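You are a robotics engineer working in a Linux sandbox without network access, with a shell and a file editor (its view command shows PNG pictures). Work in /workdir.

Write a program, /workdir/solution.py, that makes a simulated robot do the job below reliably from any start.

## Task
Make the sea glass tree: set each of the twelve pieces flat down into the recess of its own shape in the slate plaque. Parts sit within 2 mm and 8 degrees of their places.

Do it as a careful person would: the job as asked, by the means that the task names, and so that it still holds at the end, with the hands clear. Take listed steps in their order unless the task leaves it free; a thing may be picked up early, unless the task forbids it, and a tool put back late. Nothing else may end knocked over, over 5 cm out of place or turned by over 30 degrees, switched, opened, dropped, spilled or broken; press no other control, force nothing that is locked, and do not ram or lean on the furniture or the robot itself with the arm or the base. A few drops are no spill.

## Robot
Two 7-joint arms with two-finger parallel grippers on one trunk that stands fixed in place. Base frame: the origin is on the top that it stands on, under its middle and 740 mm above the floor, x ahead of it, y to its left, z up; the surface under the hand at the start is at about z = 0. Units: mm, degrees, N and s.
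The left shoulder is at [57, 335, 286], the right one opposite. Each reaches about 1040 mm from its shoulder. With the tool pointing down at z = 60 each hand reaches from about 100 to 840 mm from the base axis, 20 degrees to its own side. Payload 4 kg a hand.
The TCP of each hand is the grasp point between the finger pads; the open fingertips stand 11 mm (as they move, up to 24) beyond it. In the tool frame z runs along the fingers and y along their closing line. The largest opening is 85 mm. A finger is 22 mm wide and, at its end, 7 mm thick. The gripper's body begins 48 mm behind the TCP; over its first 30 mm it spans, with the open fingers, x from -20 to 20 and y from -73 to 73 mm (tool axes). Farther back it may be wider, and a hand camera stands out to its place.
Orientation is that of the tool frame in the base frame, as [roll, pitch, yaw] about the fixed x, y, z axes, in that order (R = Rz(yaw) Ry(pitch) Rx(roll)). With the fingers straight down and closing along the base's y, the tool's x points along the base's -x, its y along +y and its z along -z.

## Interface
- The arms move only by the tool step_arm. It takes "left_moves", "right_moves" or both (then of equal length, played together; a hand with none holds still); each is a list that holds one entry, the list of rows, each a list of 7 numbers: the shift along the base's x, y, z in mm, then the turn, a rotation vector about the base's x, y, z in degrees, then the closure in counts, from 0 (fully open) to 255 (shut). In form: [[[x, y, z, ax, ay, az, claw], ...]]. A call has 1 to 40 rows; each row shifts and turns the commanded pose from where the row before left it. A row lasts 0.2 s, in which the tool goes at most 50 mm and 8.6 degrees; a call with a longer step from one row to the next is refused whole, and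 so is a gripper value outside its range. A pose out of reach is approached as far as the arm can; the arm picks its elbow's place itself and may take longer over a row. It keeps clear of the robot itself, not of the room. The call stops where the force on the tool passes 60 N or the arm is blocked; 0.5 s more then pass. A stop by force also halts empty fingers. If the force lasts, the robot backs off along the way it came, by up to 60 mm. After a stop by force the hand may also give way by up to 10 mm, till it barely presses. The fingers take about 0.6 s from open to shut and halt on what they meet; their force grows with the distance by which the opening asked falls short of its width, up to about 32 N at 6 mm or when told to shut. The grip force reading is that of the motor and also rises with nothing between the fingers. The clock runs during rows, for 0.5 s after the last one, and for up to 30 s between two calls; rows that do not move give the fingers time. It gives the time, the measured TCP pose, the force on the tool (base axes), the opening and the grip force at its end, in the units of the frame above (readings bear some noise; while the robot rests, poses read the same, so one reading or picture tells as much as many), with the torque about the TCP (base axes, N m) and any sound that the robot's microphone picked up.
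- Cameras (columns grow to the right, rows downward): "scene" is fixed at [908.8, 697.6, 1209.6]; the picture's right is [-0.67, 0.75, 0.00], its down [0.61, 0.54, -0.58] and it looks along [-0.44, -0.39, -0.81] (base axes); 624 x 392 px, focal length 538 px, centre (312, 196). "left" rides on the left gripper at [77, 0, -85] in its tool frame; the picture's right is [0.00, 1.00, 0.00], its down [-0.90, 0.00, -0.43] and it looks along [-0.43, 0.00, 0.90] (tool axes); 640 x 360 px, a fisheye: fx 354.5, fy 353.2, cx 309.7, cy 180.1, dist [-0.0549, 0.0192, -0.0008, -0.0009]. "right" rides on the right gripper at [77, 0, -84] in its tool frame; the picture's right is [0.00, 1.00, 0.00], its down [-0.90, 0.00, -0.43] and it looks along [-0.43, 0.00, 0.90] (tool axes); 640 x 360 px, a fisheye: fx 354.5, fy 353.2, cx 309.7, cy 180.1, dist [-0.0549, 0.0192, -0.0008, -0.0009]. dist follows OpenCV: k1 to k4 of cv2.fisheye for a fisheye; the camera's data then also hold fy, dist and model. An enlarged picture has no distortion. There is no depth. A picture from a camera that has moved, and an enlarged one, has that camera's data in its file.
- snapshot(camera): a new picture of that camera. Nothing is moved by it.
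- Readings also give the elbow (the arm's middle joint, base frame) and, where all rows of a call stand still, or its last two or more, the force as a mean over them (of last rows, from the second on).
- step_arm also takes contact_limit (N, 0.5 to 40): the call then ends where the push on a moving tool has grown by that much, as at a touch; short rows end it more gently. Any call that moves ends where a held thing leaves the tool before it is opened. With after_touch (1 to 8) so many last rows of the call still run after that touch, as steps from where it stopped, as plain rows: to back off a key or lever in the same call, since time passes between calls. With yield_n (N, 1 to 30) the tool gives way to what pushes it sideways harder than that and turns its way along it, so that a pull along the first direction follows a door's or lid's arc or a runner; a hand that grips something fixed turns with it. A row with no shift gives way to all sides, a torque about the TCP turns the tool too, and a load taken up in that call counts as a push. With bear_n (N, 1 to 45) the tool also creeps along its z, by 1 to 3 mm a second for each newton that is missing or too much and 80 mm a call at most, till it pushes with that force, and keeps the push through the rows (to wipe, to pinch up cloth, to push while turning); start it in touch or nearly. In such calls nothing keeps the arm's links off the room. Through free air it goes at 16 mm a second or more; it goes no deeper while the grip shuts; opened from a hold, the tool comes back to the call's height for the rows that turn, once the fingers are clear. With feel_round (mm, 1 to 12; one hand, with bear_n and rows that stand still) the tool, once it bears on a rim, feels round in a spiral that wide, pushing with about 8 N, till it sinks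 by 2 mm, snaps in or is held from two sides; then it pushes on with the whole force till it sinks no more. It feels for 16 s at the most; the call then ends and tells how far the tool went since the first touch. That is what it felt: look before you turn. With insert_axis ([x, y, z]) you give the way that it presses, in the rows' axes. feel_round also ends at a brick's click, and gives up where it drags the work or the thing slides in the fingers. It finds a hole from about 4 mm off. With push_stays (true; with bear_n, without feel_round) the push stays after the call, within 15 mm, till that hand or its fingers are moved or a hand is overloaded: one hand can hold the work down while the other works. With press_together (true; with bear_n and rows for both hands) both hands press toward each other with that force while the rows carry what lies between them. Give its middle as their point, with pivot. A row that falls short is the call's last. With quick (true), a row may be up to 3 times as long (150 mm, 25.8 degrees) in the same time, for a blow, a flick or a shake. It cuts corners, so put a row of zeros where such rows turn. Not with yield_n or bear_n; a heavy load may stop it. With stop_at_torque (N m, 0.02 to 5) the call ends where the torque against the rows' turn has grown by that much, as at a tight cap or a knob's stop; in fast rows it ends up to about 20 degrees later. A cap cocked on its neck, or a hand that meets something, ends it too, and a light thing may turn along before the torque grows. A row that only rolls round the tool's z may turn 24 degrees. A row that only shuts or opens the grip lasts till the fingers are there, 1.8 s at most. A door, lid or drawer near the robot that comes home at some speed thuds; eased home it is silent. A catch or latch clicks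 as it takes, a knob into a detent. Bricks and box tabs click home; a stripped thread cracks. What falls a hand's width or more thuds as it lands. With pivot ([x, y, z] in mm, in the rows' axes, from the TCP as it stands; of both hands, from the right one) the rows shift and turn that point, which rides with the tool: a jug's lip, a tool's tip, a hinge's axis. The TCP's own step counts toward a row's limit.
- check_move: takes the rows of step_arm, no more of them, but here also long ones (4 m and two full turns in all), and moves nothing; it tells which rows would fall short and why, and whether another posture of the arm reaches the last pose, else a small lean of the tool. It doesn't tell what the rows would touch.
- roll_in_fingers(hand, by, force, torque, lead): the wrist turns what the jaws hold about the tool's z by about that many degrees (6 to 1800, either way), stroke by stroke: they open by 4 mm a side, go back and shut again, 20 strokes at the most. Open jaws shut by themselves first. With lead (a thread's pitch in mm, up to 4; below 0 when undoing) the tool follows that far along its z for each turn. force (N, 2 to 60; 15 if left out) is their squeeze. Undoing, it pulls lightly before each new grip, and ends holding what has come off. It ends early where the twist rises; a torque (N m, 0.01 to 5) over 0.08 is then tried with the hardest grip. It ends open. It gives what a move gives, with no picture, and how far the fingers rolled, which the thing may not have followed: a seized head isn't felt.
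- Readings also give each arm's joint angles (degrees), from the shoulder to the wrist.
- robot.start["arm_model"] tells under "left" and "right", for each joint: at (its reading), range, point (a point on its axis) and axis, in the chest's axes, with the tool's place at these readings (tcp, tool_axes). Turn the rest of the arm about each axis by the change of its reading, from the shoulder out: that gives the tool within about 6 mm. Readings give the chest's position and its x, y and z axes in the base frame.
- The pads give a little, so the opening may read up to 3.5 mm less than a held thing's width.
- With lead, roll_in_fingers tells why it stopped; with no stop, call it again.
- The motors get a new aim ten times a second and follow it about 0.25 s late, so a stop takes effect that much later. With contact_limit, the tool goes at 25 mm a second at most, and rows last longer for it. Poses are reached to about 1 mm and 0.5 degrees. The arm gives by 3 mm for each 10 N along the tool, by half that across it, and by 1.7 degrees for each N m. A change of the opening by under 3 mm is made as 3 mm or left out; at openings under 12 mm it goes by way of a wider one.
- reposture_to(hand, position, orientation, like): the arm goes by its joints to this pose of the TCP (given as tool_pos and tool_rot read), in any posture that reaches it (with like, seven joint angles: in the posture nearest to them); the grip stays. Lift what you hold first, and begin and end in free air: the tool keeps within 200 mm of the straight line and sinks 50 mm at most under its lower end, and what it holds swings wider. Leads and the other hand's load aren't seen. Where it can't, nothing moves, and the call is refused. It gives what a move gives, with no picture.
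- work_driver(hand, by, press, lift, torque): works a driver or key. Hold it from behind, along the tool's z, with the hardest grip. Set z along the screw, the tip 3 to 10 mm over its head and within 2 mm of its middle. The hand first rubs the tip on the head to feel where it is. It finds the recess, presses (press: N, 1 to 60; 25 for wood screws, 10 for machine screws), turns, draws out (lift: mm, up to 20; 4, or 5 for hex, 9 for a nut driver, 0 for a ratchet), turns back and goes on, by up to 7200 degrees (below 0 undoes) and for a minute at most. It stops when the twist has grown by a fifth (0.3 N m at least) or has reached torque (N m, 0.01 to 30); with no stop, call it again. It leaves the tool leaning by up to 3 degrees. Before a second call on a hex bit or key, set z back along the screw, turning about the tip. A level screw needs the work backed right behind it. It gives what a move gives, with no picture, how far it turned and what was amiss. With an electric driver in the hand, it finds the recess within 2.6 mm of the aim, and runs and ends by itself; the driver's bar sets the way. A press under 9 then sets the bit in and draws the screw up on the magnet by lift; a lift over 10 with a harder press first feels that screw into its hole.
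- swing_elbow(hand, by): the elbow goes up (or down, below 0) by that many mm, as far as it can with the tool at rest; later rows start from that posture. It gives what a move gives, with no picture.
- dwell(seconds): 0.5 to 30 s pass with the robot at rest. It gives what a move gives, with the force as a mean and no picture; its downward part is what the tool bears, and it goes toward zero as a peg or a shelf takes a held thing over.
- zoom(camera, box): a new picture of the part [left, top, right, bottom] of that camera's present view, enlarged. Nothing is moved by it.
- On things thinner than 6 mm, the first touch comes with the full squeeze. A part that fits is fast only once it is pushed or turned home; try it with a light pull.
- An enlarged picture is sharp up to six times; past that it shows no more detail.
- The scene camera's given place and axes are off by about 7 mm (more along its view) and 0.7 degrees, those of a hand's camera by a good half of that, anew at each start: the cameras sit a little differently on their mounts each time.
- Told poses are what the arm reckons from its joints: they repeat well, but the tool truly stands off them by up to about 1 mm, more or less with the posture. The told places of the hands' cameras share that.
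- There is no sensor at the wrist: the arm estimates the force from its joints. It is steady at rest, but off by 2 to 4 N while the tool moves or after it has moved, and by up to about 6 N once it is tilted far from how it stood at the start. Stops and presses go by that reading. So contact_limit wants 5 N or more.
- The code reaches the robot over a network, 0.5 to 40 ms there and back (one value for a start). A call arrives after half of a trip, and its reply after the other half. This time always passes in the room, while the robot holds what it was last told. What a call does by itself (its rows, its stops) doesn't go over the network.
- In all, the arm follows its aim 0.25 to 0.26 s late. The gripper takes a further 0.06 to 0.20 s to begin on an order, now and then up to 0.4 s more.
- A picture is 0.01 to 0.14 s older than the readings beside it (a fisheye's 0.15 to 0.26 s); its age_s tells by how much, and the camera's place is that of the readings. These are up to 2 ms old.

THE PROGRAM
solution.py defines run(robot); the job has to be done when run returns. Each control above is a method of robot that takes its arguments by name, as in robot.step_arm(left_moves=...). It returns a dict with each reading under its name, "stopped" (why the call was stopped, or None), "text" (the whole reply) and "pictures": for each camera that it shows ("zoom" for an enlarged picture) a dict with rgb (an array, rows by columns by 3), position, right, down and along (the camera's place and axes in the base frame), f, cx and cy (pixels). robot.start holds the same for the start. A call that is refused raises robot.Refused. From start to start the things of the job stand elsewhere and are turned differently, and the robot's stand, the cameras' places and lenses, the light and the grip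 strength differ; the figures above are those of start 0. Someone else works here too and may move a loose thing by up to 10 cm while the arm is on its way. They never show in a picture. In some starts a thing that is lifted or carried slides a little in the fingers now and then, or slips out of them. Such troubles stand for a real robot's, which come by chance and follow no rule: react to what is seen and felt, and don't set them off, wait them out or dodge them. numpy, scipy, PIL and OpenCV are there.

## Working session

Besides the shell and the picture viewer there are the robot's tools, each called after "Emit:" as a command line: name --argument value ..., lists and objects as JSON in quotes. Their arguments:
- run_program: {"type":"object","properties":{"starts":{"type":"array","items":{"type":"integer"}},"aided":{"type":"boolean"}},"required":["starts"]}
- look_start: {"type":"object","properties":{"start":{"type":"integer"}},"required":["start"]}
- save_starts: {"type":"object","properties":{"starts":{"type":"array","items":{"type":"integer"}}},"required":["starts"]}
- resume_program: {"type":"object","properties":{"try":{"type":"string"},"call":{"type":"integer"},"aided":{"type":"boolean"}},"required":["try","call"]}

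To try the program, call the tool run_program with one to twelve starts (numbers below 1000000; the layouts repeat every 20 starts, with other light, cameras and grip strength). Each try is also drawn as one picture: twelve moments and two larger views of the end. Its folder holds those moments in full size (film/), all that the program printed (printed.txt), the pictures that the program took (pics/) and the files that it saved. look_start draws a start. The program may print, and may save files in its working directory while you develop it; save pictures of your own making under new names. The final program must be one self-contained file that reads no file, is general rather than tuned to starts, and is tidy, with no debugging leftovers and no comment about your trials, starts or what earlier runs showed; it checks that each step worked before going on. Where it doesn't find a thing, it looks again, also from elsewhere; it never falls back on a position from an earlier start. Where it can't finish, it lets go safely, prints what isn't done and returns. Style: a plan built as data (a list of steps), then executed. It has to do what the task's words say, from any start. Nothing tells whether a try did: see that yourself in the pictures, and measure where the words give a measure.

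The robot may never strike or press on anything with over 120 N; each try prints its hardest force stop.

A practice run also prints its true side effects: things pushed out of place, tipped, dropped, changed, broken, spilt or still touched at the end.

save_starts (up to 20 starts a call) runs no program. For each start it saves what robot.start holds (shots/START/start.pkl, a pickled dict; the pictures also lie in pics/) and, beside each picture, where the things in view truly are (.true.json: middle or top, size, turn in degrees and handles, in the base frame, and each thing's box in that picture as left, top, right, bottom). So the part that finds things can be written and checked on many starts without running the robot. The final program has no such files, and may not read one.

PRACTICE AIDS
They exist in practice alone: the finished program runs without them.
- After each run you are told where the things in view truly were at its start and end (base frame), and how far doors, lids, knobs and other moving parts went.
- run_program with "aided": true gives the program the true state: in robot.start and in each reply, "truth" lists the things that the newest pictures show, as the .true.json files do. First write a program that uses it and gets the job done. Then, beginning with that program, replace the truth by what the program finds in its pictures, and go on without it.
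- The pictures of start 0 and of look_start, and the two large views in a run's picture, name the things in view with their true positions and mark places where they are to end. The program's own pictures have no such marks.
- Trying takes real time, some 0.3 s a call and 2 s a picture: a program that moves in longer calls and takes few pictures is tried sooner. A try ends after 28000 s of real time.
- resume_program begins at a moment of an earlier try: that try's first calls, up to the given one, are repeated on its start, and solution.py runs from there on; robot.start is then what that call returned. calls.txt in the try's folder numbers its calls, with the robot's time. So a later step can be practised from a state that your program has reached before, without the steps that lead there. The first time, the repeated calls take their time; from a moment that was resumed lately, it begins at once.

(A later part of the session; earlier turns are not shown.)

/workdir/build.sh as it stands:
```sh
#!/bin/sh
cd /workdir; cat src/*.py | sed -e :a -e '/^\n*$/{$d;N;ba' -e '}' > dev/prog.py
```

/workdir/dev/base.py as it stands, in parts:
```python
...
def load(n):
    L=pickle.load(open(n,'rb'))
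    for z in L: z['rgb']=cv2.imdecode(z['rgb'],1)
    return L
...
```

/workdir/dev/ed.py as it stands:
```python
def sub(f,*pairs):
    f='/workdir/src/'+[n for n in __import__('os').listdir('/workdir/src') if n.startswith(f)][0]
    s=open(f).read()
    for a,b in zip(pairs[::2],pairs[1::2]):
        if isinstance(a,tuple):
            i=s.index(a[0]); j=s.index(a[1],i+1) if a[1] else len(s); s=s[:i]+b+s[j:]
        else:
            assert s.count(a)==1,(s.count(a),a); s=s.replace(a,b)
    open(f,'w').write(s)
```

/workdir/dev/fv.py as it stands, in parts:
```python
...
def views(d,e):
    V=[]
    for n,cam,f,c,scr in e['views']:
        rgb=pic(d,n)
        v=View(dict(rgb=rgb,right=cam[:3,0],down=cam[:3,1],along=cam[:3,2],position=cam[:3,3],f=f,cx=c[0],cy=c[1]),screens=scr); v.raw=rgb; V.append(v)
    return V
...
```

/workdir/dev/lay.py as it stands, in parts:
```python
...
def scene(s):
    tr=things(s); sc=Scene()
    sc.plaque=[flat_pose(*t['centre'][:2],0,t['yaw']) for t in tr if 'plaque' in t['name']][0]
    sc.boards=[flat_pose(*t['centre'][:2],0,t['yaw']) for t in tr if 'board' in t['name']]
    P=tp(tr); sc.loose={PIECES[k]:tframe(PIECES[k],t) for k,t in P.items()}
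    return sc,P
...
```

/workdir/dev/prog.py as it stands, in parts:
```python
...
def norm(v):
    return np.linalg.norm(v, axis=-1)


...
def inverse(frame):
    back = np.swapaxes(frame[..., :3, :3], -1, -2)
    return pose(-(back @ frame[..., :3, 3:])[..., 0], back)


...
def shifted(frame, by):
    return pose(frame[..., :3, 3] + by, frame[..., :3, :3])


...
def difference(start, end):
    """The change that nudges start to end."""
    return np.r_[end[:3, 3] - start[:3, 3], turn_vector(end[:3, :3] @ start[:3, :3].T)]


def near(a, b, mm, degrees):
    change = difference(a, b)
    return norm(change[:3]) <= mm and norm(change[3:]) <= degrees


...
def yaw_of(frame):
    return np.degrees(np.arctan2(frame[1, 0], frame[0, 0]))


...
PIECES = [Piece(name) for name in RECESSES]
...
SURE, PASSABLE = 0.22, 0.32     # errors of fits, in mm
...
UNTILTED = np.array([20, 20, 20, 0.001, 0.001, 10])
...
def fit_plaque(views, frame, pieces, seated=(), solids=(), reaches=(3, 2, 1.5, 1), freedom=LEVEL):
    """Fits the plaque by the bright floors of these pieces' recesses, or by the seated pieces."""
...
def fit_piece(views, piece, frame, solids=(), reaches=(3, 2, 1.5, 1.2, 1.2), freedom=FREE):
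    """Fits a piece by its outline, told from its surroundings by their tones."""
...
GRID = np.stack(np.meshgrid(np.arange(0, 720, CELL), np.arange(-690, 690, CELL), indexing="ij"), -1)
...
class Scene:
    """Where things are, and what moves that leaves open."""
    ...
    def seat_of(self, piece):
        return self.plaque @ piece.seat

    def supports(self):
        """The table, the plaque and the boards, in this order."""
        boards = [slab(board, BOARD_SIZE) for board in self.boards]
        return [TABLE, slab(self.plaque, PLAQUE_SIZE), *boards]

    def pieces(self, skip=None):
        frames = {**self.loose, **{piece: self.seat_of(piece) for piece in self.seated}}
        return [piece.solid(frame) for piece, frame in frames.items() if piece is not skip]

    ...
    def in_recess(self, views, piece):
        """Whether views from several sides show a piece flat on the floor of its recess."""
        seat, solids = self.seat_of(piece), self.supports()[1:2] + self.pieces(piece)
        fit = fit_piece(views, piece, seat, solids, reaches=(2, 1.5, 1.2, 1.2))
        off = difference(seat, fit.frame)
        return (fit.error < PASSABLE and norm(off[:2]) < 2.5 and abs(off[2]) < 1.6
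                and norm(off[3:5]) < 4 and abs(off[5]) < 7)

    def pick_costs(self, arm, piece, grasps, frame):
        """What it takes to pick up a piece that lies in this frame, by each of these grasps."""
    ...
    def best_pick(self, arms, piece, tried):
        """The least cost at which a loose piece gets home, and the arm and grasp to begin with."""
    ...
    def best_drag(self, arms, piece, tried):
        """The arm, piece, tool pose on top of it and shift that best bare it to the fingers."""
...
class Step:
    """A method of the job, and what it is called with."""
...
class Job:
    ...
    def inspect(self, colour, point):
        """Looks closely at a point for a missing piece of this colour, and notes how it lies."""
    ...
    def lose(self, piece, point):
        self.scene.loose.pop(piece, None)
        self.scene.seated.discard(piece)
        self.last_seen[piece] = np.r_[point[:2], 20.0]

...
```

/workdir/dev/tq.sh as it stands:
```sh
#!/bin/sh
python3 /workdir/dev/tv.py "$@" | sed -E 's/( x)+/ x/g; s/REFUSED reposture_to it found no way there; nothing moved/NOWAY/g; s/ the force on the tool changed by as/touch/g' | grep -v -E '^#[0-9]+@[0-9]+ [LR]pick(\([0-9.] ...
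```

```bash
cd /workdir/dev && cat > e_.py <<'E'
from ed import sub
sub('60',
('''def repetition(arm, tools, tried):''','''def drop_heights'''),
'''def repetition(arm, tools, frame, tried):
    """The cost of tool poses in a piece's frame for being like those tried on it before;
    less where it has moved since."""
    costs = np.zeros(len(tools))
    for other, then, tool in tried:
        alike = np.maximum(1 - np.abs(tools - inverse(then) @ tool)[:, :3, :3].max((1, 2)) / 0.7, 0)
        weight = 1 if near(then, frame, 6, 15) else 0.4
        costs += weight * (0.5 + 3 * alike if other is arm else 1.5 * alike)
    return costs


''',
'''repetition(arm, grasps.tools, tried)''','''repetition(arm, grasps.tools, frame, tried)''',
'''repetition(arm, inverse(frame) @ tools, tried)''','''repetition(arm, inverse(frame) @ tools, frame, tried)''',
('''    def in_recess(self''','''    def pick_costs('''),
'''    def offset_in_recess(self, views, piece):
        """How far aside views from several sides show a piece on the floor of its recess;
        infinitely far where they do not show it lying flat in there."""
        seat, solids = self.seat_of(piece), self.supports()[1:2] + self.pieces(piece)
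        fit = fit_piece(views, piece, seat, solids, reaches=(2, 1.5, 1.2, 1.2))
        off = difference(seat, fit.frame)
        flat = abs(off[2]) < 1.6 and norm(off[3:5]) < 4 and abs(off[5]) < 7
        return off[:2] if flat and fit.error < PASSABLE else np.full(2, np.inf)

''')
sub('70',
'''STEPS_PER_PIECE, ROUNDS = 20, 6''','''TOLERANCE = 1.8     # mm by which a piece may be seen off its place
STEPS_PER_PIECE, ROUNDS = 20, 6''',
'''{piece: [] for piece in PIECES}    # (arm, tool pose) used on each piece''','''{piece: [] for piece in PIECES}    # (arm, its frame, tool pose) of each try''',
'''self.tried[piece].append((arm, grasp.tools[0]))''','''self.tried[piece].append((arm, frame, tool))''',
'''self.tried[piece].append((arm, inverse(frame) @ tool))''','''self.tried[piece].append((arm, frame, tool))''',
'''if away < 20 and scene.in_recess(views, piece):''','''if away < 20 and norm(scene.offset_in_recess(views, piece)) < TOLERANCE:''',
('''        for piece, seat in seats.items():
            if not scene.in_recess''','''        self.reviewed = len('''),
'''        offsets = {piece: scene.offset_in_recess(views[piece], piece) for piece in seats}
        common = np.median([(0, 0)] + [off for off in offsets.values() if norm(off) < 3], 0)
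        for piece, seat in seats.items():
            if norm(offsets[piece] - common) > TOLERANCE:
                self.lose(piece, seat[:3, 3])
                self.inspect(piece.colour, self.last_seen.pop(piece))
''',
'''near(fit.frame, seat, 1.8, 6)''','''near(fit.frame, seat, TOLERANCE, 6)''',
('''        if arm is None:
            _, arm, grasp = scene.best_pick''','''        options = [(scene.seat_costs'''),
'''        if arm is None:
            _, arm, grasp = scene.best_pick(self.arms, piece, self.tried[piece])
            if arm is None or failed[-2:] == ["pick", "pick"]:
                drag = scene.best_drag(self.arms, piece, self.tried[piece])
                if drag:
                    return Step("drag", drag)
            return arm and Step("pick", (arm, piece, grasp))
''')
E
python3 e_.py; ../build.sh; grep -n '.\{101,\}' prog.py; cat > t_drag.py <<'E'
from lay import *
import pickle,glob
f=sorted(glob.glob('../runs/019_start117/scene*.pkl'))[0]
pl,bo,lo=pickle.load(open(f,'rb'))
sc=Scene(); sc.plaque,sc.boards=pl,bo; sc.loose={PIECES[k]:v for k,v in lo.items() if k==10}; sc.table=np.ones(GRID.shape[:2],bool)
p=PIECES[10]; print(sc.loose[p].round(2), bo[0][:3,3],bo[1][:3,3],yaw_of(bo[1]))
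tried=[]
for i in range(2):
    c,a,g=sc.best_pick(arms,p,tried); print(c,a.side); tried.append((a,sc.loose[p],sc.loose[p]@g.tools[0]))
for i in range(3):
    t=time.time(); r=sc.best_drag(arms,p,tried); print(r and (r[0].side,r[2][:3,3],r[2][:3,2],r[2][:3,0],r[3]),time.time()-t)
    tried.append((r[0],sc.loose[p],r[2]))
sc.loose[p]=shifted(sc.loose[p],r[3]); c,a,g=sc.best_pick(arms,p,tried); print(c,a.side,g.flaws)
E
python3 t_drag.py
```

```text
1569:                rough = fit_plaque([view], plaque, PIECES, reaches=(12, 10, 8, 5, 3), freedom=UNTILTED)
[[  -0.66    0.73    0.14  184.53]
 [  -0.09    0.1    -0.99 -371.93]
 [  -0.74   -0.67    0.     10.72]
 [   0.      0.      0.      1.  ]] [279.6  209.59   0.  ] [ 278.78 -270.2     0.  ] 88.97125773931849
15.982132828770219 left
19.170132828770218 left
('right', array([ 195.3 , -374.82,   51.56]), array([-0.62,  0.17, -0.77]), array([-0.26, -0.97,  0.  ]), array([ 21.66, -10.33,   0.  ])) 6.816567659378052
('right', array([ 195.3 , -374.82,   51.56]), array([-0.62,  0.17, -0.77]), array([0.26, 0.97, 0.  ]), array([ 21.66, -10.33,   0.  ])) 6.79210638999939
('right', array([ 190.24, -377.65,   54.13]), array([-0.45,  0.45, -0.77]), array([ 0.54, -0.54, -0.64]), array([ 21.66, -10.33,   0.  ])) 6.947711229324341
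7.746900140054995 right [0.37]
```

```bash
cd /workdir/dev && cat > e_.py <<'E'
from ed import sub
sub('70','''rough = fit_plaque([view], plaque, PIECES, reaches=(12, 10, 8, 5, 3), freedom=UNTILTED)''','''rough = fit_plaque([view], plaque, PIECES, reaches=(12, 10, 8, 5, 3),
                                   freedom=UNTILTED)''')
E
python3 e_.py; ../build.sh; python3 -c "import prog"
```

```text
(no output)
```

Emit:
run_program --starts '[117,137,157,129,149,141]' --aided true

```text
start 117: the program ran to its end; ended at 783 s after 540 calls; force stops 0; side effects: none; picture: runs/020_start117/film.png
truly, at the start (base frame, mm): slate plaque middle [254.0, -22.0, 8.0], turned 94.0 degrees; sea glass piece middle [392.0, -196.0, 25.0], turned 98.0 degrees; sea glass piece middle [392.0, -263.0, 25.0], turned -16.0 degrees; sea glass piece middle [285.0, 213.0, 25.0], turned 55.0 degrees; sea glass piece middle [286.0, -363.0, 20.0], turned 25.0 degrees; sea glass piece middle [193.0, 312.0, 4.0], turned 5.0 degrees; sea glass piece middle [196.0, 243.0, 25.0], turned 19.0 degrees; sea glass piece middle [426.0, 252.0, 7.0], turned 67.0 degrees; sea glass piece middle [362.0, 330.0, 7.0], turned 135.0 degrees; sea glass piece middle [120.0, -233.0, 7.0], turned 169.0 degrees; sea glass piece middle [325.0, -207.0, 25.0], turned -44.0 degrees; sea glass piece middle [184.0, -372.0, 6.0], turned -172.0 degrees; sea glass piece middle [268.0, 305.0, 15.0], turned -16.0 degrees; second glass board middle [280.0, 210.0, 9.0], turned 90.0 degrees; first glass board middle [278.0, -271.0, 9.0], turned 89.0 degrees
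truly, at the end (base frame, mm): slate plaque middle [254.0, -22.0, 8.0], turned 94.0 degrees; sea glass piece middle [140.0, -31.0, 18.0], turned 94.0 degrees; sea glass piece middle [187.0, -28.0, 18.0], turned 94.0 degrees; sea glass piece middle [235.0, -51.0, 18.0], turned 94.0 degrees; sea glass piece middle [230.0, 5.0, 18.0], turned 94.0 degrees; sea glass piece middle [280.0, -76.0, 18.0], turned 95.0 degrees; sea glass piece middle [278.0, -20.0, 18.0], turned 95.0 degrees; sea glass piece middle [273.0, 34.0, 18.0], turned 95.0 degrees; sea glass piece middle [327.0, -99.0, 18.0], turned 96.0 degrees; sea glass piece middle [324.0, -43.0, 18.0], turned 94.0 degrees; sea glass piece middle [321.0, 10.0, 18.0], turned 94.0 degrees; sea glass piece middle [314.0, 68.0, 18.0], turned 94.0 degrees; sea glass piece middle [367.0, -15.0, 18.0], turned 95.0 degrees; second glass board middle [280.0, 210.0, 9.0], turned 90.0 degrees; first glass board middle [278.0, -271.0, 9.0], turned 89.0 degrees
drag (left arm, green sail): the left arm stopped short
All twelve pieces sit in their recesses.
TRUTH bad [] [1.5 2. ]
calls 539 sim 782s real 964s

start 137: the program ran to its end; ended at 771 s after 555 calls; force stops 0; side effects: none; picture: runs/020_start137/film.png
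truly, at the start (base frame, mm): slate plaque middle [254.0, -22.0, 8.0], turned 94.0 degrees; sea glass piece middle [392.0, -196.0, 25.0], turned 98.0 degrees; sea glass piece middle [392.0, -263.0, 25.0], turned -16.0 degrees; sea glass piece middle [285.0, 213.0, 25.0], turned 55.0 degrees; sea glass piece middle [286.0, -363.0, 20.0], turned 25.0 degrees; sea glass piece middle [193.0, 312.0, 4.0], turned 5.0 degrees; sea glass piece middle [196.0, 243.0, 25.0], turned 19.0 degrees; sea glass piece middle [426.0, 252.0, 7.0], turned 67.0 degrees; sea glass piece middle [362.0, 330.0, 7.0], turned 135.0 degrees; sea glass piece middle [120.0, -233.0, 7.0], turned 169.0 degrees; sea glass piece middle [325.0, -207.0, 25.0], turned -44.0 degrees; sea glass piece middle [184.0, -372.0, 6.0], turned -172.0 degrees; sea glass piece middle [268.0, 305.0, 15.0], turned -16.0 degrees; second glass board middle [280.0, 210.0, 9.0], turned 90.0 degrees; first glass board middle [278.0, -271.0, 9.0], turned 89.0 degrees
truly, at the end (base frame, mm): slate plaque middle [254.0, -22.0, 8.0], turned 94.0 degrees; sea glass piece middle [140.0, -31.0, 18.0], turned 94.0 degrees; sea glass piece middle [186.0, -27.0, 18.0], turned 94.0 degrees; sea glass piece middle [235.0, -51.0, 18.0], turned 95.0 degrees; sea glass piece middle [230.0, 5.0, 18.0], turned 94.0 degrees; sea glass piece middle [279.0, -75.0, 18.0], turned 94.0 degrees; sea glass piece middle [278.0, -20.0, 18.0], turned 95.0 degrees; sea glass piece middle [272.0, 35.0, 18.0], turned 94.0 degrees; sea glass piece middle [326.0, -99.0, 18.0], turned 95.0 degrees; sea glass piece middle [324.0, -43.0, 18.0], turned 94.0 degrees; sea glass piece middle [320.0, 10.0, 18.0], turned 95.0 degrees; sea glass piece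 middle [313.0, 67.0, 18.0], turned 94.0 degrees; sea glass piece middle [367.0, -14.0, 18.0], turned 94.0 degrees; second glass board middle [280.0, 210.0, 9.0], turned 90.0 degrees; first glass board middle [278.0, -271.0, 9.0], turned 89.0 degrees
All twelve pieces sit in their recesses.
TRUTH bad [] [1.5 1. ]
calls 554 sim 770s real 975s

start 157: the program ran to its end; ended at 880 s after 618 calls; force stops 0; side effects: none; picture: runs/020_start157/film.png
truly, at the start (base frame, mm): slate plaque middle [254.0, -22.0, 8.0], turned 94.0 degrees; sea glass piece middle [392.0, -196.0, 25.0], turned 98.0 degrees; sea glass piece middle [392.0, -263.0, 25.0], turned -16.0 degrees; sea glass piece middle [285.0, 213.0, 25.0], turned 55.0 degrees; sea glass piece middle [286.0, -363.0, 20.0], turned 25.0 degrees; sea glass piece middle [193.0, 312.0, 4.0], turned 5.0 degrees; sea glass piece middle [196.0, 243.0, 25.0], turned 19.0 degrees; sea glass piece middle [426.0, 252.0, 7.0], turned 67.0 degrees; sea glass piece middle [362.0, 330.0, 7.0], turned 135.0 degrees; sea glass piece middle [120.0, -233.0, 7.0], turned 169.0 degrees; sea glass piece middle [325.0, -207.0, 25.0], turned -44.0 degrees; sea glass piece middle [184.0, -372.0, 6.0], turned -172.0 degrees; sea glass piece middle [268.0, 305.0, 15.0], turned -16.0 degrees; first glass board middle [278.0, -271.0, 9.0], turned 89.0 degrees; second glass board middle [280.0, 210.0, 9.0], turned 90.0 degrees
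truly, at the end (base frame, mm): slate plaque middle [254.0, -22.0, 8.0], turned 94.0 degrees; sea glass piece middle [140.0, -30.0, 18.0], turned 95.0 degrees; sea glass piece middle [186.0, -27.0, 18.0], turned 94.0 degrees; sea glass piece middle [235.0, -51.0, 18.0], turned 94.0 degrees; sea glass piece middle [228.0, 6.0, 18.0], turned 94.0 degrees; sea glass piece middle [279.0, -75.0, 18.0], turned 94.0 degrees; sea glass piece middle [278.0, -20.0, 18.0], turned 94.0 degrees; sea glass piece middle [273.0, 36.0, 18.0], turned 95.0 degrees; sea glass piece middle [326.0, -98.0, 18.0], turned 94.0 degrees; sea glass piece middle [323.0, -43.0, 18.0], turned 95.0 degrees; sea glass piece middle [320.0, 11.0, 18.0], turned 95.0 degrees; sea glass piece middle [313.0, 68.0, 18.0], turned 94.0 degrees; sea glass piece middle [367.0, -15.0, 18.0], turned 94.0 degrees; second glass board middle [280.0, 210.0, 9.0], turned 90.0 degrees; first glass board middle [278.0, -271.0, 9.0], turned 89.0 degrees
pick (left arm, aqua sail): the fingers did not close on it as planned
All twelve pieces sit in their recesses.
TRUTH bad [] [1.5 1. ]
calls 617 sim 879s real 1131s

start 129: the program ran to its end; ended at 844 s after 549 calls; force stops 0; side effects: none; picture: runs/020_start129/film.png
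truly, at the start (base frame, mm): slate plaque middle [265.0, 15.0, 8.0], turned 90.0 degrees; sea glass piece middle [366.0, -197.0, 25.0], turned -101.0 degrees; sea glass piece middle [358.0, -370.0, 7.0], turned -112.0 degrees; sea glass piece middle [233.0, 188.0, 25.0], turned 161.0 degrees; sea glass piece middle [171.0, -342.0, 12.0], turned -13.0 degrees; sea glass piece middle [139.0, 175.0, 7.0], turned -6.0 degrees; sea glass piece middle [309.0, 160.0, 8.0], turned -14.0 degrees; sea glass piece middle [431.0, 347.0, 7.0], turned -141.0 degrees; sea glass piece middle [410.0, 260.0, 18.0], turned -11.0 degrees; sea glass piece middle [220.0, -303.0, 25.0], turned -55.0 degrees; sea glass piece middle [333.0, -279.0, 25.0], turned -145.0 degrees; sea glass piece middle [203.0, -163.0, 25.0], turned -67.0 degrees; sea glass piece middle [338.0, 294.0, 25.0], turned -33.0 degrees; first glass board middle [279.0, -248.0, 9.0], turned 85.0 degrees; second glass board middle [280.0, 260.0, 9.0], turned 90.0 degrees
truly, at the end (base frame, mm): slate plaque middle [265.0, 15.0, 8.0], turned 90.0 degrees; sea glass piece middle [151.0, 15.0, 18.0], turned 89.0 degrees; sea glass piece middle [198.0, 14.0, 18.0], turned 90.0 degrees; sea glass piece middle [243.0, -13.0, 18.0], turned 90.0 degrees; sea glass piece middle [241.0, 44.0, 18.0], turned 90.0 degrees; sea glass piece middle [286.0, -40.0, 18.0], turned 91.0 degrees; sea glass piece middle [289.0, 15.0, 18.0], turned 90.0 degrees; sea glass piece middle [288.0, 71.0, 18.0], turned 90.0 degrees; sea glass piece middle [331.0, -67.0, 18.0], turned 90.0 degrees; sea glass piece middle [333.0, -12.0, 18.0], turned 90.0 degrees; sea glass piece middle [334.0, 42.0, 18.0], turned 90.0 degrees; sea glass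 piece middle [331.0, 99.0, 18.0], turned 90.0 degrees; sea glass piece middle [379.0, 15.0, 18.0], turned 90.0 degrees; first glass board middle [279.0, -248.0, 9.0], turned 85.0 degrees
All twelve pieces sit in their recesses.
TRUTH bad [] [1.3 1. ]
calls 548 sim 843s real 1087s

start 149: the program ran to its end; ended at 1114 s after 694 calls; force stops 0; side effects: none; picture: runs/020_start149/film.png
truly, at the start (base frame, mm): slate plaque middle [265.0, 15.0, 8.0], turned 90.0 degrees; sea glass piece middle [366.0, -197.0, 25.0], turned -101.0 degrees; sea glass piece middle [358.0, -370.0, 7.0], turned -112.0 degrees; sea glass piece middle [233.0, 188.0, 25.0], turned 161.0 degrees; sea glass piece middle [171.0, -342.0, 12.0], turned -13.0 degrees; sea glass piece middle [139.0, 175.0, 7.0], turned -6.0 degrees; sea glass piece middle [309.0, 160.0, 8.0], turned -14.0 degrees; sea glass piece middle [431.0, 347.0, 7.0], turned -141.0 degrees; sea glass piece middle [410.0, 260.0, 18.0], turned -11.0 degrees; sea glass piece middle [220.0, -303.0, 25.0], turned -55.0 degrees; sea glass piece middle [333.0, -279.0, 25.0], turned -145.0 degrees; sea glass piece middle [203.0, -163.0, 25.0], turned -67.0 degrees; sea glass piece middle [338.0, 294.0, 25.0], turned -33.0 degrees; first glass board middle [279.0, -248.0, 9.0], turned 85.0 degrees; second glass board middle [280.0, 260.0, 9.0], turned 90.0 degrees
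truly, at the end (base frame, mm): slate plaque middle [265.0, 15.0, 8.0], turned 90.0 degrees; sea glass piece middle [151.0, 16.0, 18.0], turned 90.0 degrees; sea glass piece middle [197.0, 15.0, 18.0], turned 90.0 degrees; sea glass piece middle [244.0, -12.0, 18.0], turned 90.0 degrees; sea glass piece middle [243.0, 44.0, 18.0], turned 89.0 degrees; sea glass piece middle [287.0, -40.0, 18.0], turned 90.0 degrees; sea glass piece middle [289.0, 15.0, 18.0], turned 89.0 degrees; sea glass piece middle [288.0, 70.0, 18.0], turned 90.0 degrees; sea glass piece middle [332.0, -67.0, 18.0], turned 90.0 degrees; sea glass piece middle [333.0, -12.0, 18.0], turned 89.0 degrees; sea glass piece middle [334.0, 43.0, 18.0], turned 90.0 degrees; sea glass piece middle [332.0, 100.0, 18.0], turned 90.0 degrees; sea glass piece middle [378.0, 14.0, 18.0], turned 90.0 degrees; first glass board middle [279.0, -248.0, 9.0], turned 85.0 degrees
pick (left arm, green pentagon): it no longer lies as it did
drag (right arm, blue bar): the right arm stopped short
drag (right arm, blue bar): the right arm stopped short
All twelve pieces sit in their recesses.
TRUTH bad [] [1.2 1. ]
calls 693 sim 1114s real 1436s

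start 141: the program ran to its end; ended at 1102 s after 721 calls; force stops 0; side effects: none; picture: runs/020_start141/film.png
truly, at the start (base frame, mm): slate plaque middle [269.0, -45.0, 8.0], turned 90.0 degrees; sea glass piece middle [208.0, -210.0, 25.0], turned 120.0 degrees; sea glass piece middle [426.0, -271.0, 7.0], turned 170.0 degrees; sea glass piece middle [237.0, 108.0, 13.0], turned 1.0 degrees; sea glass piece middle [339.0, -312.0, 25.0], turned -155.0 degrees; sea glass piece middle [165.0, 83.0, 7.0], turned 49.0 degrees; sea glass piece middle [170.0, 194.0, 25.0], turned 30.0 degrees; sea glass piece middle [364.0, 338.0, 7.0], turned 36.0 degrees; sea glass piece middle [449.0, 217.0, 7.0], turned -73.0 degrees; sea glass piece middle [147.0, -332.0, 18.0], turned -64.0 degrees; sea glass piece middle [334.0, -254.0, 25.0], turned -139.0 degrees; sea glass piece middle [114.0, -215.0, 7.0], turned -140.0 degrees; sea glass piece middle [410.0, 111.0, 7.0], turned -135.0 degrees; second glass board middle [280.0, 210.0, 9.0], turned 90.0 degrees; first glass board middle [275.0, -272.0, 9.0], turned 90.0 degrees
truly, at the end (base frame, mm): slate plaque middle [269.0, -45.0, 8.0], turned 90.0 degrees; sea glass piece middle [155.0, -46.0, 18.0], turned 90.0 degrees; sea glass piece middle [201.0, -46.0, 18.0], turned 90.0 degrees; sea glass piece middle [247.0, -73.0, 18.0], turned 90.0 degrees; sea glass piece middle [246.0, -16.0, 18.0], turned 91.0 degrees; sea glass piece middle [291.0, -102.0, 18.0], turned 90.0 degrees; sea glass piece middle [294.0, -45.0, 18.0], turned 90.0 degrees; sea glass piece middle [293.0, 10.0, 18.0], turned 90.0 degrees; sea glass piece middle [335.0, -128.0, 18.0], turned 90.0 degrees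; sea glass piece middle [337.0, -72.0, 18.0], turned 89.0 degrees; sea glass piece middle [338.0, -18.0, 18.0], turned 89.0 degrees; sea glass piece middle [335.0, 40.0, 18.0], turned 88.0 degrees; sea glass piece middle [383.0, -46.0, 18.0], turned 90.0 degrees; second glass board middle [280.0, 210.0, 9.0], turned 90.0 degrees; first glass board middle [275.0, -272.0, 9.0], turned 90.0 degrees
pick (left arm, yellow star): it no longer lies as it did
pick (right arm, white block): the fingers did not close on it as planned
drag (right arm, white block): the right arm stopped short
All twelve pieces sit in their recesses.
TRUTH bad [] [1.5 2. ]
calls 720 sim 1101s real 1341s
```

```bash
cd /workdir && W=420 dev/tq.sh 020 | grep -v "^TRUTH \[\]\|^ survey" | grep "==\|drag"; python3 - <<'E'
import pickle,numpy as np,re
np.set_printoptions(precision=1,suppress=True,linewidth=200)
for s,side in (('117','left'),('149','right'),('141','right')):
    L=[l for l in open(f'runs/020_start{s}/trace.txt') if 'TROUBLE drag' in l]
    n=int(re.match(r'\[(\d+)',L[0])[1]); c=pickle.load(open(f'runs/020_start{s}/calls.pkl','rb')); print(s,n)
    for i in range(n-4,n):
        nm,k,r=c[i]
        if nm=='step_arm': print('  ',i+1,np.sum(np.array(k[side+'_moves'])[0][:,:3],0),{a:b for a,b in k.items() if 'moves' not in a},r[side+'_tool_pos'],r[side+'_tool_rot'],np.array(r[side+'_joint angles']).round(),r[side+'_contact_force'],(r.get('stopped') or '')[:60]); 
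    print('    ',re.sub(r'\s+',' ',c[n-1][2]['text'])[:260])
E
```

```text
== 020_start117
#4@428 drag !![436:the left arm stopped short] find x Lpick hand_over lay_down Rpick seat review
== 020_start129
#3@363 drag find drag find Lpick(1.6) fit78(pick e0.25 1.2mm 0.2d) fit79(fit_ e0.23 0.1mm 0.7d) fit83(<gen e0.1 5.8mm 9.6d) fit86(<gen e0.13 1.8mm 12.6d) fit87(<gen e0.11 2.2mm 1.8d) fit88(<gen e0.11 2.4mm 9.2d) fit89(<gen e0.18 2.4mm 15.4d) fit93(<gen e0.1 3.4mm 8.7d) fit94(<gen e0.18 1.3mm 10.4d) hand_over fit96(fit_ e0.46 1.2mm 0.1d) fit103(<gen e0.03 2.5mm 8.5d) seat
#5@434 drag left3.1 find Lpick(1.9) lay_down Lpick seat
== 020_start137
== 020_start141
#8@407 Rpick(1.1) !![418:the fingers did not close on it as planned] !![419:the fingers did not close on it as planned] find drag find reposture rec78:whi3:0.50 rec79:whi4:0.48 survey plq80(err0 e0.41 3.3mm 0.1d) drag !![507:the right arm stopped short] find reposture Rpick(1.0) seat x
#2@619 drag left2.7 find Lpick(0.6) hand_over seat review
== 020_start149
#3@431 drag find drag find drag find drag find drag [506:touch] left2.8 find Lpick(1.6) fit85(pick e0.24 0.3mm 0.0d) hand_over seat
#5@557 drag left3.5 !![563:the right arm stopped short] find drag [582:touch] left3.2 !![584:the right arm stopped short] find rec94:blu3:0.24 Lpick(1.9) lay_down Lpick seat
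== 020_start157
#4@505 drag find x Lpick hand_over lay_down Rpick seat review
117 436
   433 [ 0.3 -0.2  0.4] {} [207.9, 311.5, 52.2] [139.6, -0.1, -90.2] [-32.  57. -51. 124.  33.  63.  43.] [1.0, -1.9, -2.4] 
   434 [-6.1  0.4 -6.5] {'contact_limit': 7} [202.4, 312.0, 46.6] [140.1, 0.2, -90.2] [-31.  58. -50. 126.  34.  61.  42.] [1.6, -0.9, -1.6] 
   435 [19.8 13.6  0. ] {'bear_n': 8} [213.2, 324.1, 44.8] [139.4, 0.0, -90.2] [-33.  58. -50. 123.  34.  64.  45.] [-4.1, -6.9, 15.4] 
   436 [29.3 -0.1 34.2] {} [245.3, 325.5, 73.2] [140.0, 0.2, -90.2] [-33.  55. -52. 118.  30.  71.  48.] [0.5, -3.2, -2.5] 
     t: 682.7 left_tool_pos: [245.3, 325.5, 73.2] left_tool_rot: [140.0, 0.2, -90.2] left_contact_force: [0.5, -3.2, -2.5] left_mean force: [0.86, -3.02, -2.05] left_wrist_torque: [0.31, 0.37, -0.34] left_gripper_width: 0.0 left_grasp_force: 27.4 left_joint angles:
149 563
   560 [  0.1   0.3 -40.1] {} [310.5, 159.7, 49.1] [-180.0, 0.2, 179.9] [ 61.  48.  -4.  83.   4.  49. 114.] [-0.7, -1.2, -1.5] 
   561 [-0.1  0.4 -8.7] {'contact_limit': 7} [310.2, 161.1, 43.9] [179.9, -0.2, 179.9] [ 60.  49.  -4.  83.   4.  48. 114.] [0.2, -1.9, 3.1] 
   562 [-4.2 -4.2  0. ] {'bear_n': 8} [309.0, 159.2, 44.1] [179.4, 0.3, 179.9] [ 60.  48.  -4.  84.   4.  47. 114.] [3.1, 1.2, 8.3] 
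   563 [-0.2 -0.5 45. ] {} [306.2, 155.5, 83.1] [179.9, -0.3, 179.9] [ 60.  45.  -5.  83.   4.  52. 114.] [-0.8, -0.1, 0.6] 
     t: 953.0 left_tool_pos: [329.7, 660.7, 250.1] left_tool_rot: [179.9, 0.0, 50.0] left_contact_force: [0.7, -1.1, -0.4] left_mean force: [0.69, -1.06, -0.47] left_wrist_torque: [0.21, -0.04, -0.08] left_gripper_width: 18.7 left_grasp_force: 0.2 left_joint angles
141 507
   504 [-0.4 -0.4 -0.2] {} [143.0, -346.3, 53.8] [139.9, 0.0, -165.4] [-64.  41.  -8. 144. -13.  34. -96.] [-0.6, 0.5, -0.1] 
   505 [-1.8  5.3 -7. ] {'contact_limit': 7} [141.2, -341.4, 46.4] [139.9, 0.0, -164.9] [-63.  43.  -8. 145. -14.  31. -95.] [-0.4, 0.7, 0.0] 
   506 [ -0.1 -96.    0. ] {'bear_n': 8} [135.5, -415.0, 33.7] [138.5, 0.2, -164.9] [-67.  46.  -1. 132.  -8.  43. -91.] [0.9, 8.2, 17.9] 
   507 [  7.7 -28.8  33.7] {} [144.0, -450.2, 60.7] [139.9, 0.3, -164.9] [-66.  41.   1. 127.  -7.  52. -91.] [0.7, 0.5, -0.9] 
     t: 820.7 left_tool_pos: [329.0, 659.9, 249.9] left_tool_rot: [180.0, -0.2, 50.0] left_contact_force: [0.5, 0.0, 0.1] left_mean force: [0.4, 0.03, 0.22] left_wrist_torque: [0.0, -0.01, 0.13] left_gripper_width: 85.1 left_grasp_force: 0.1 left_joint angles: [-32
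```

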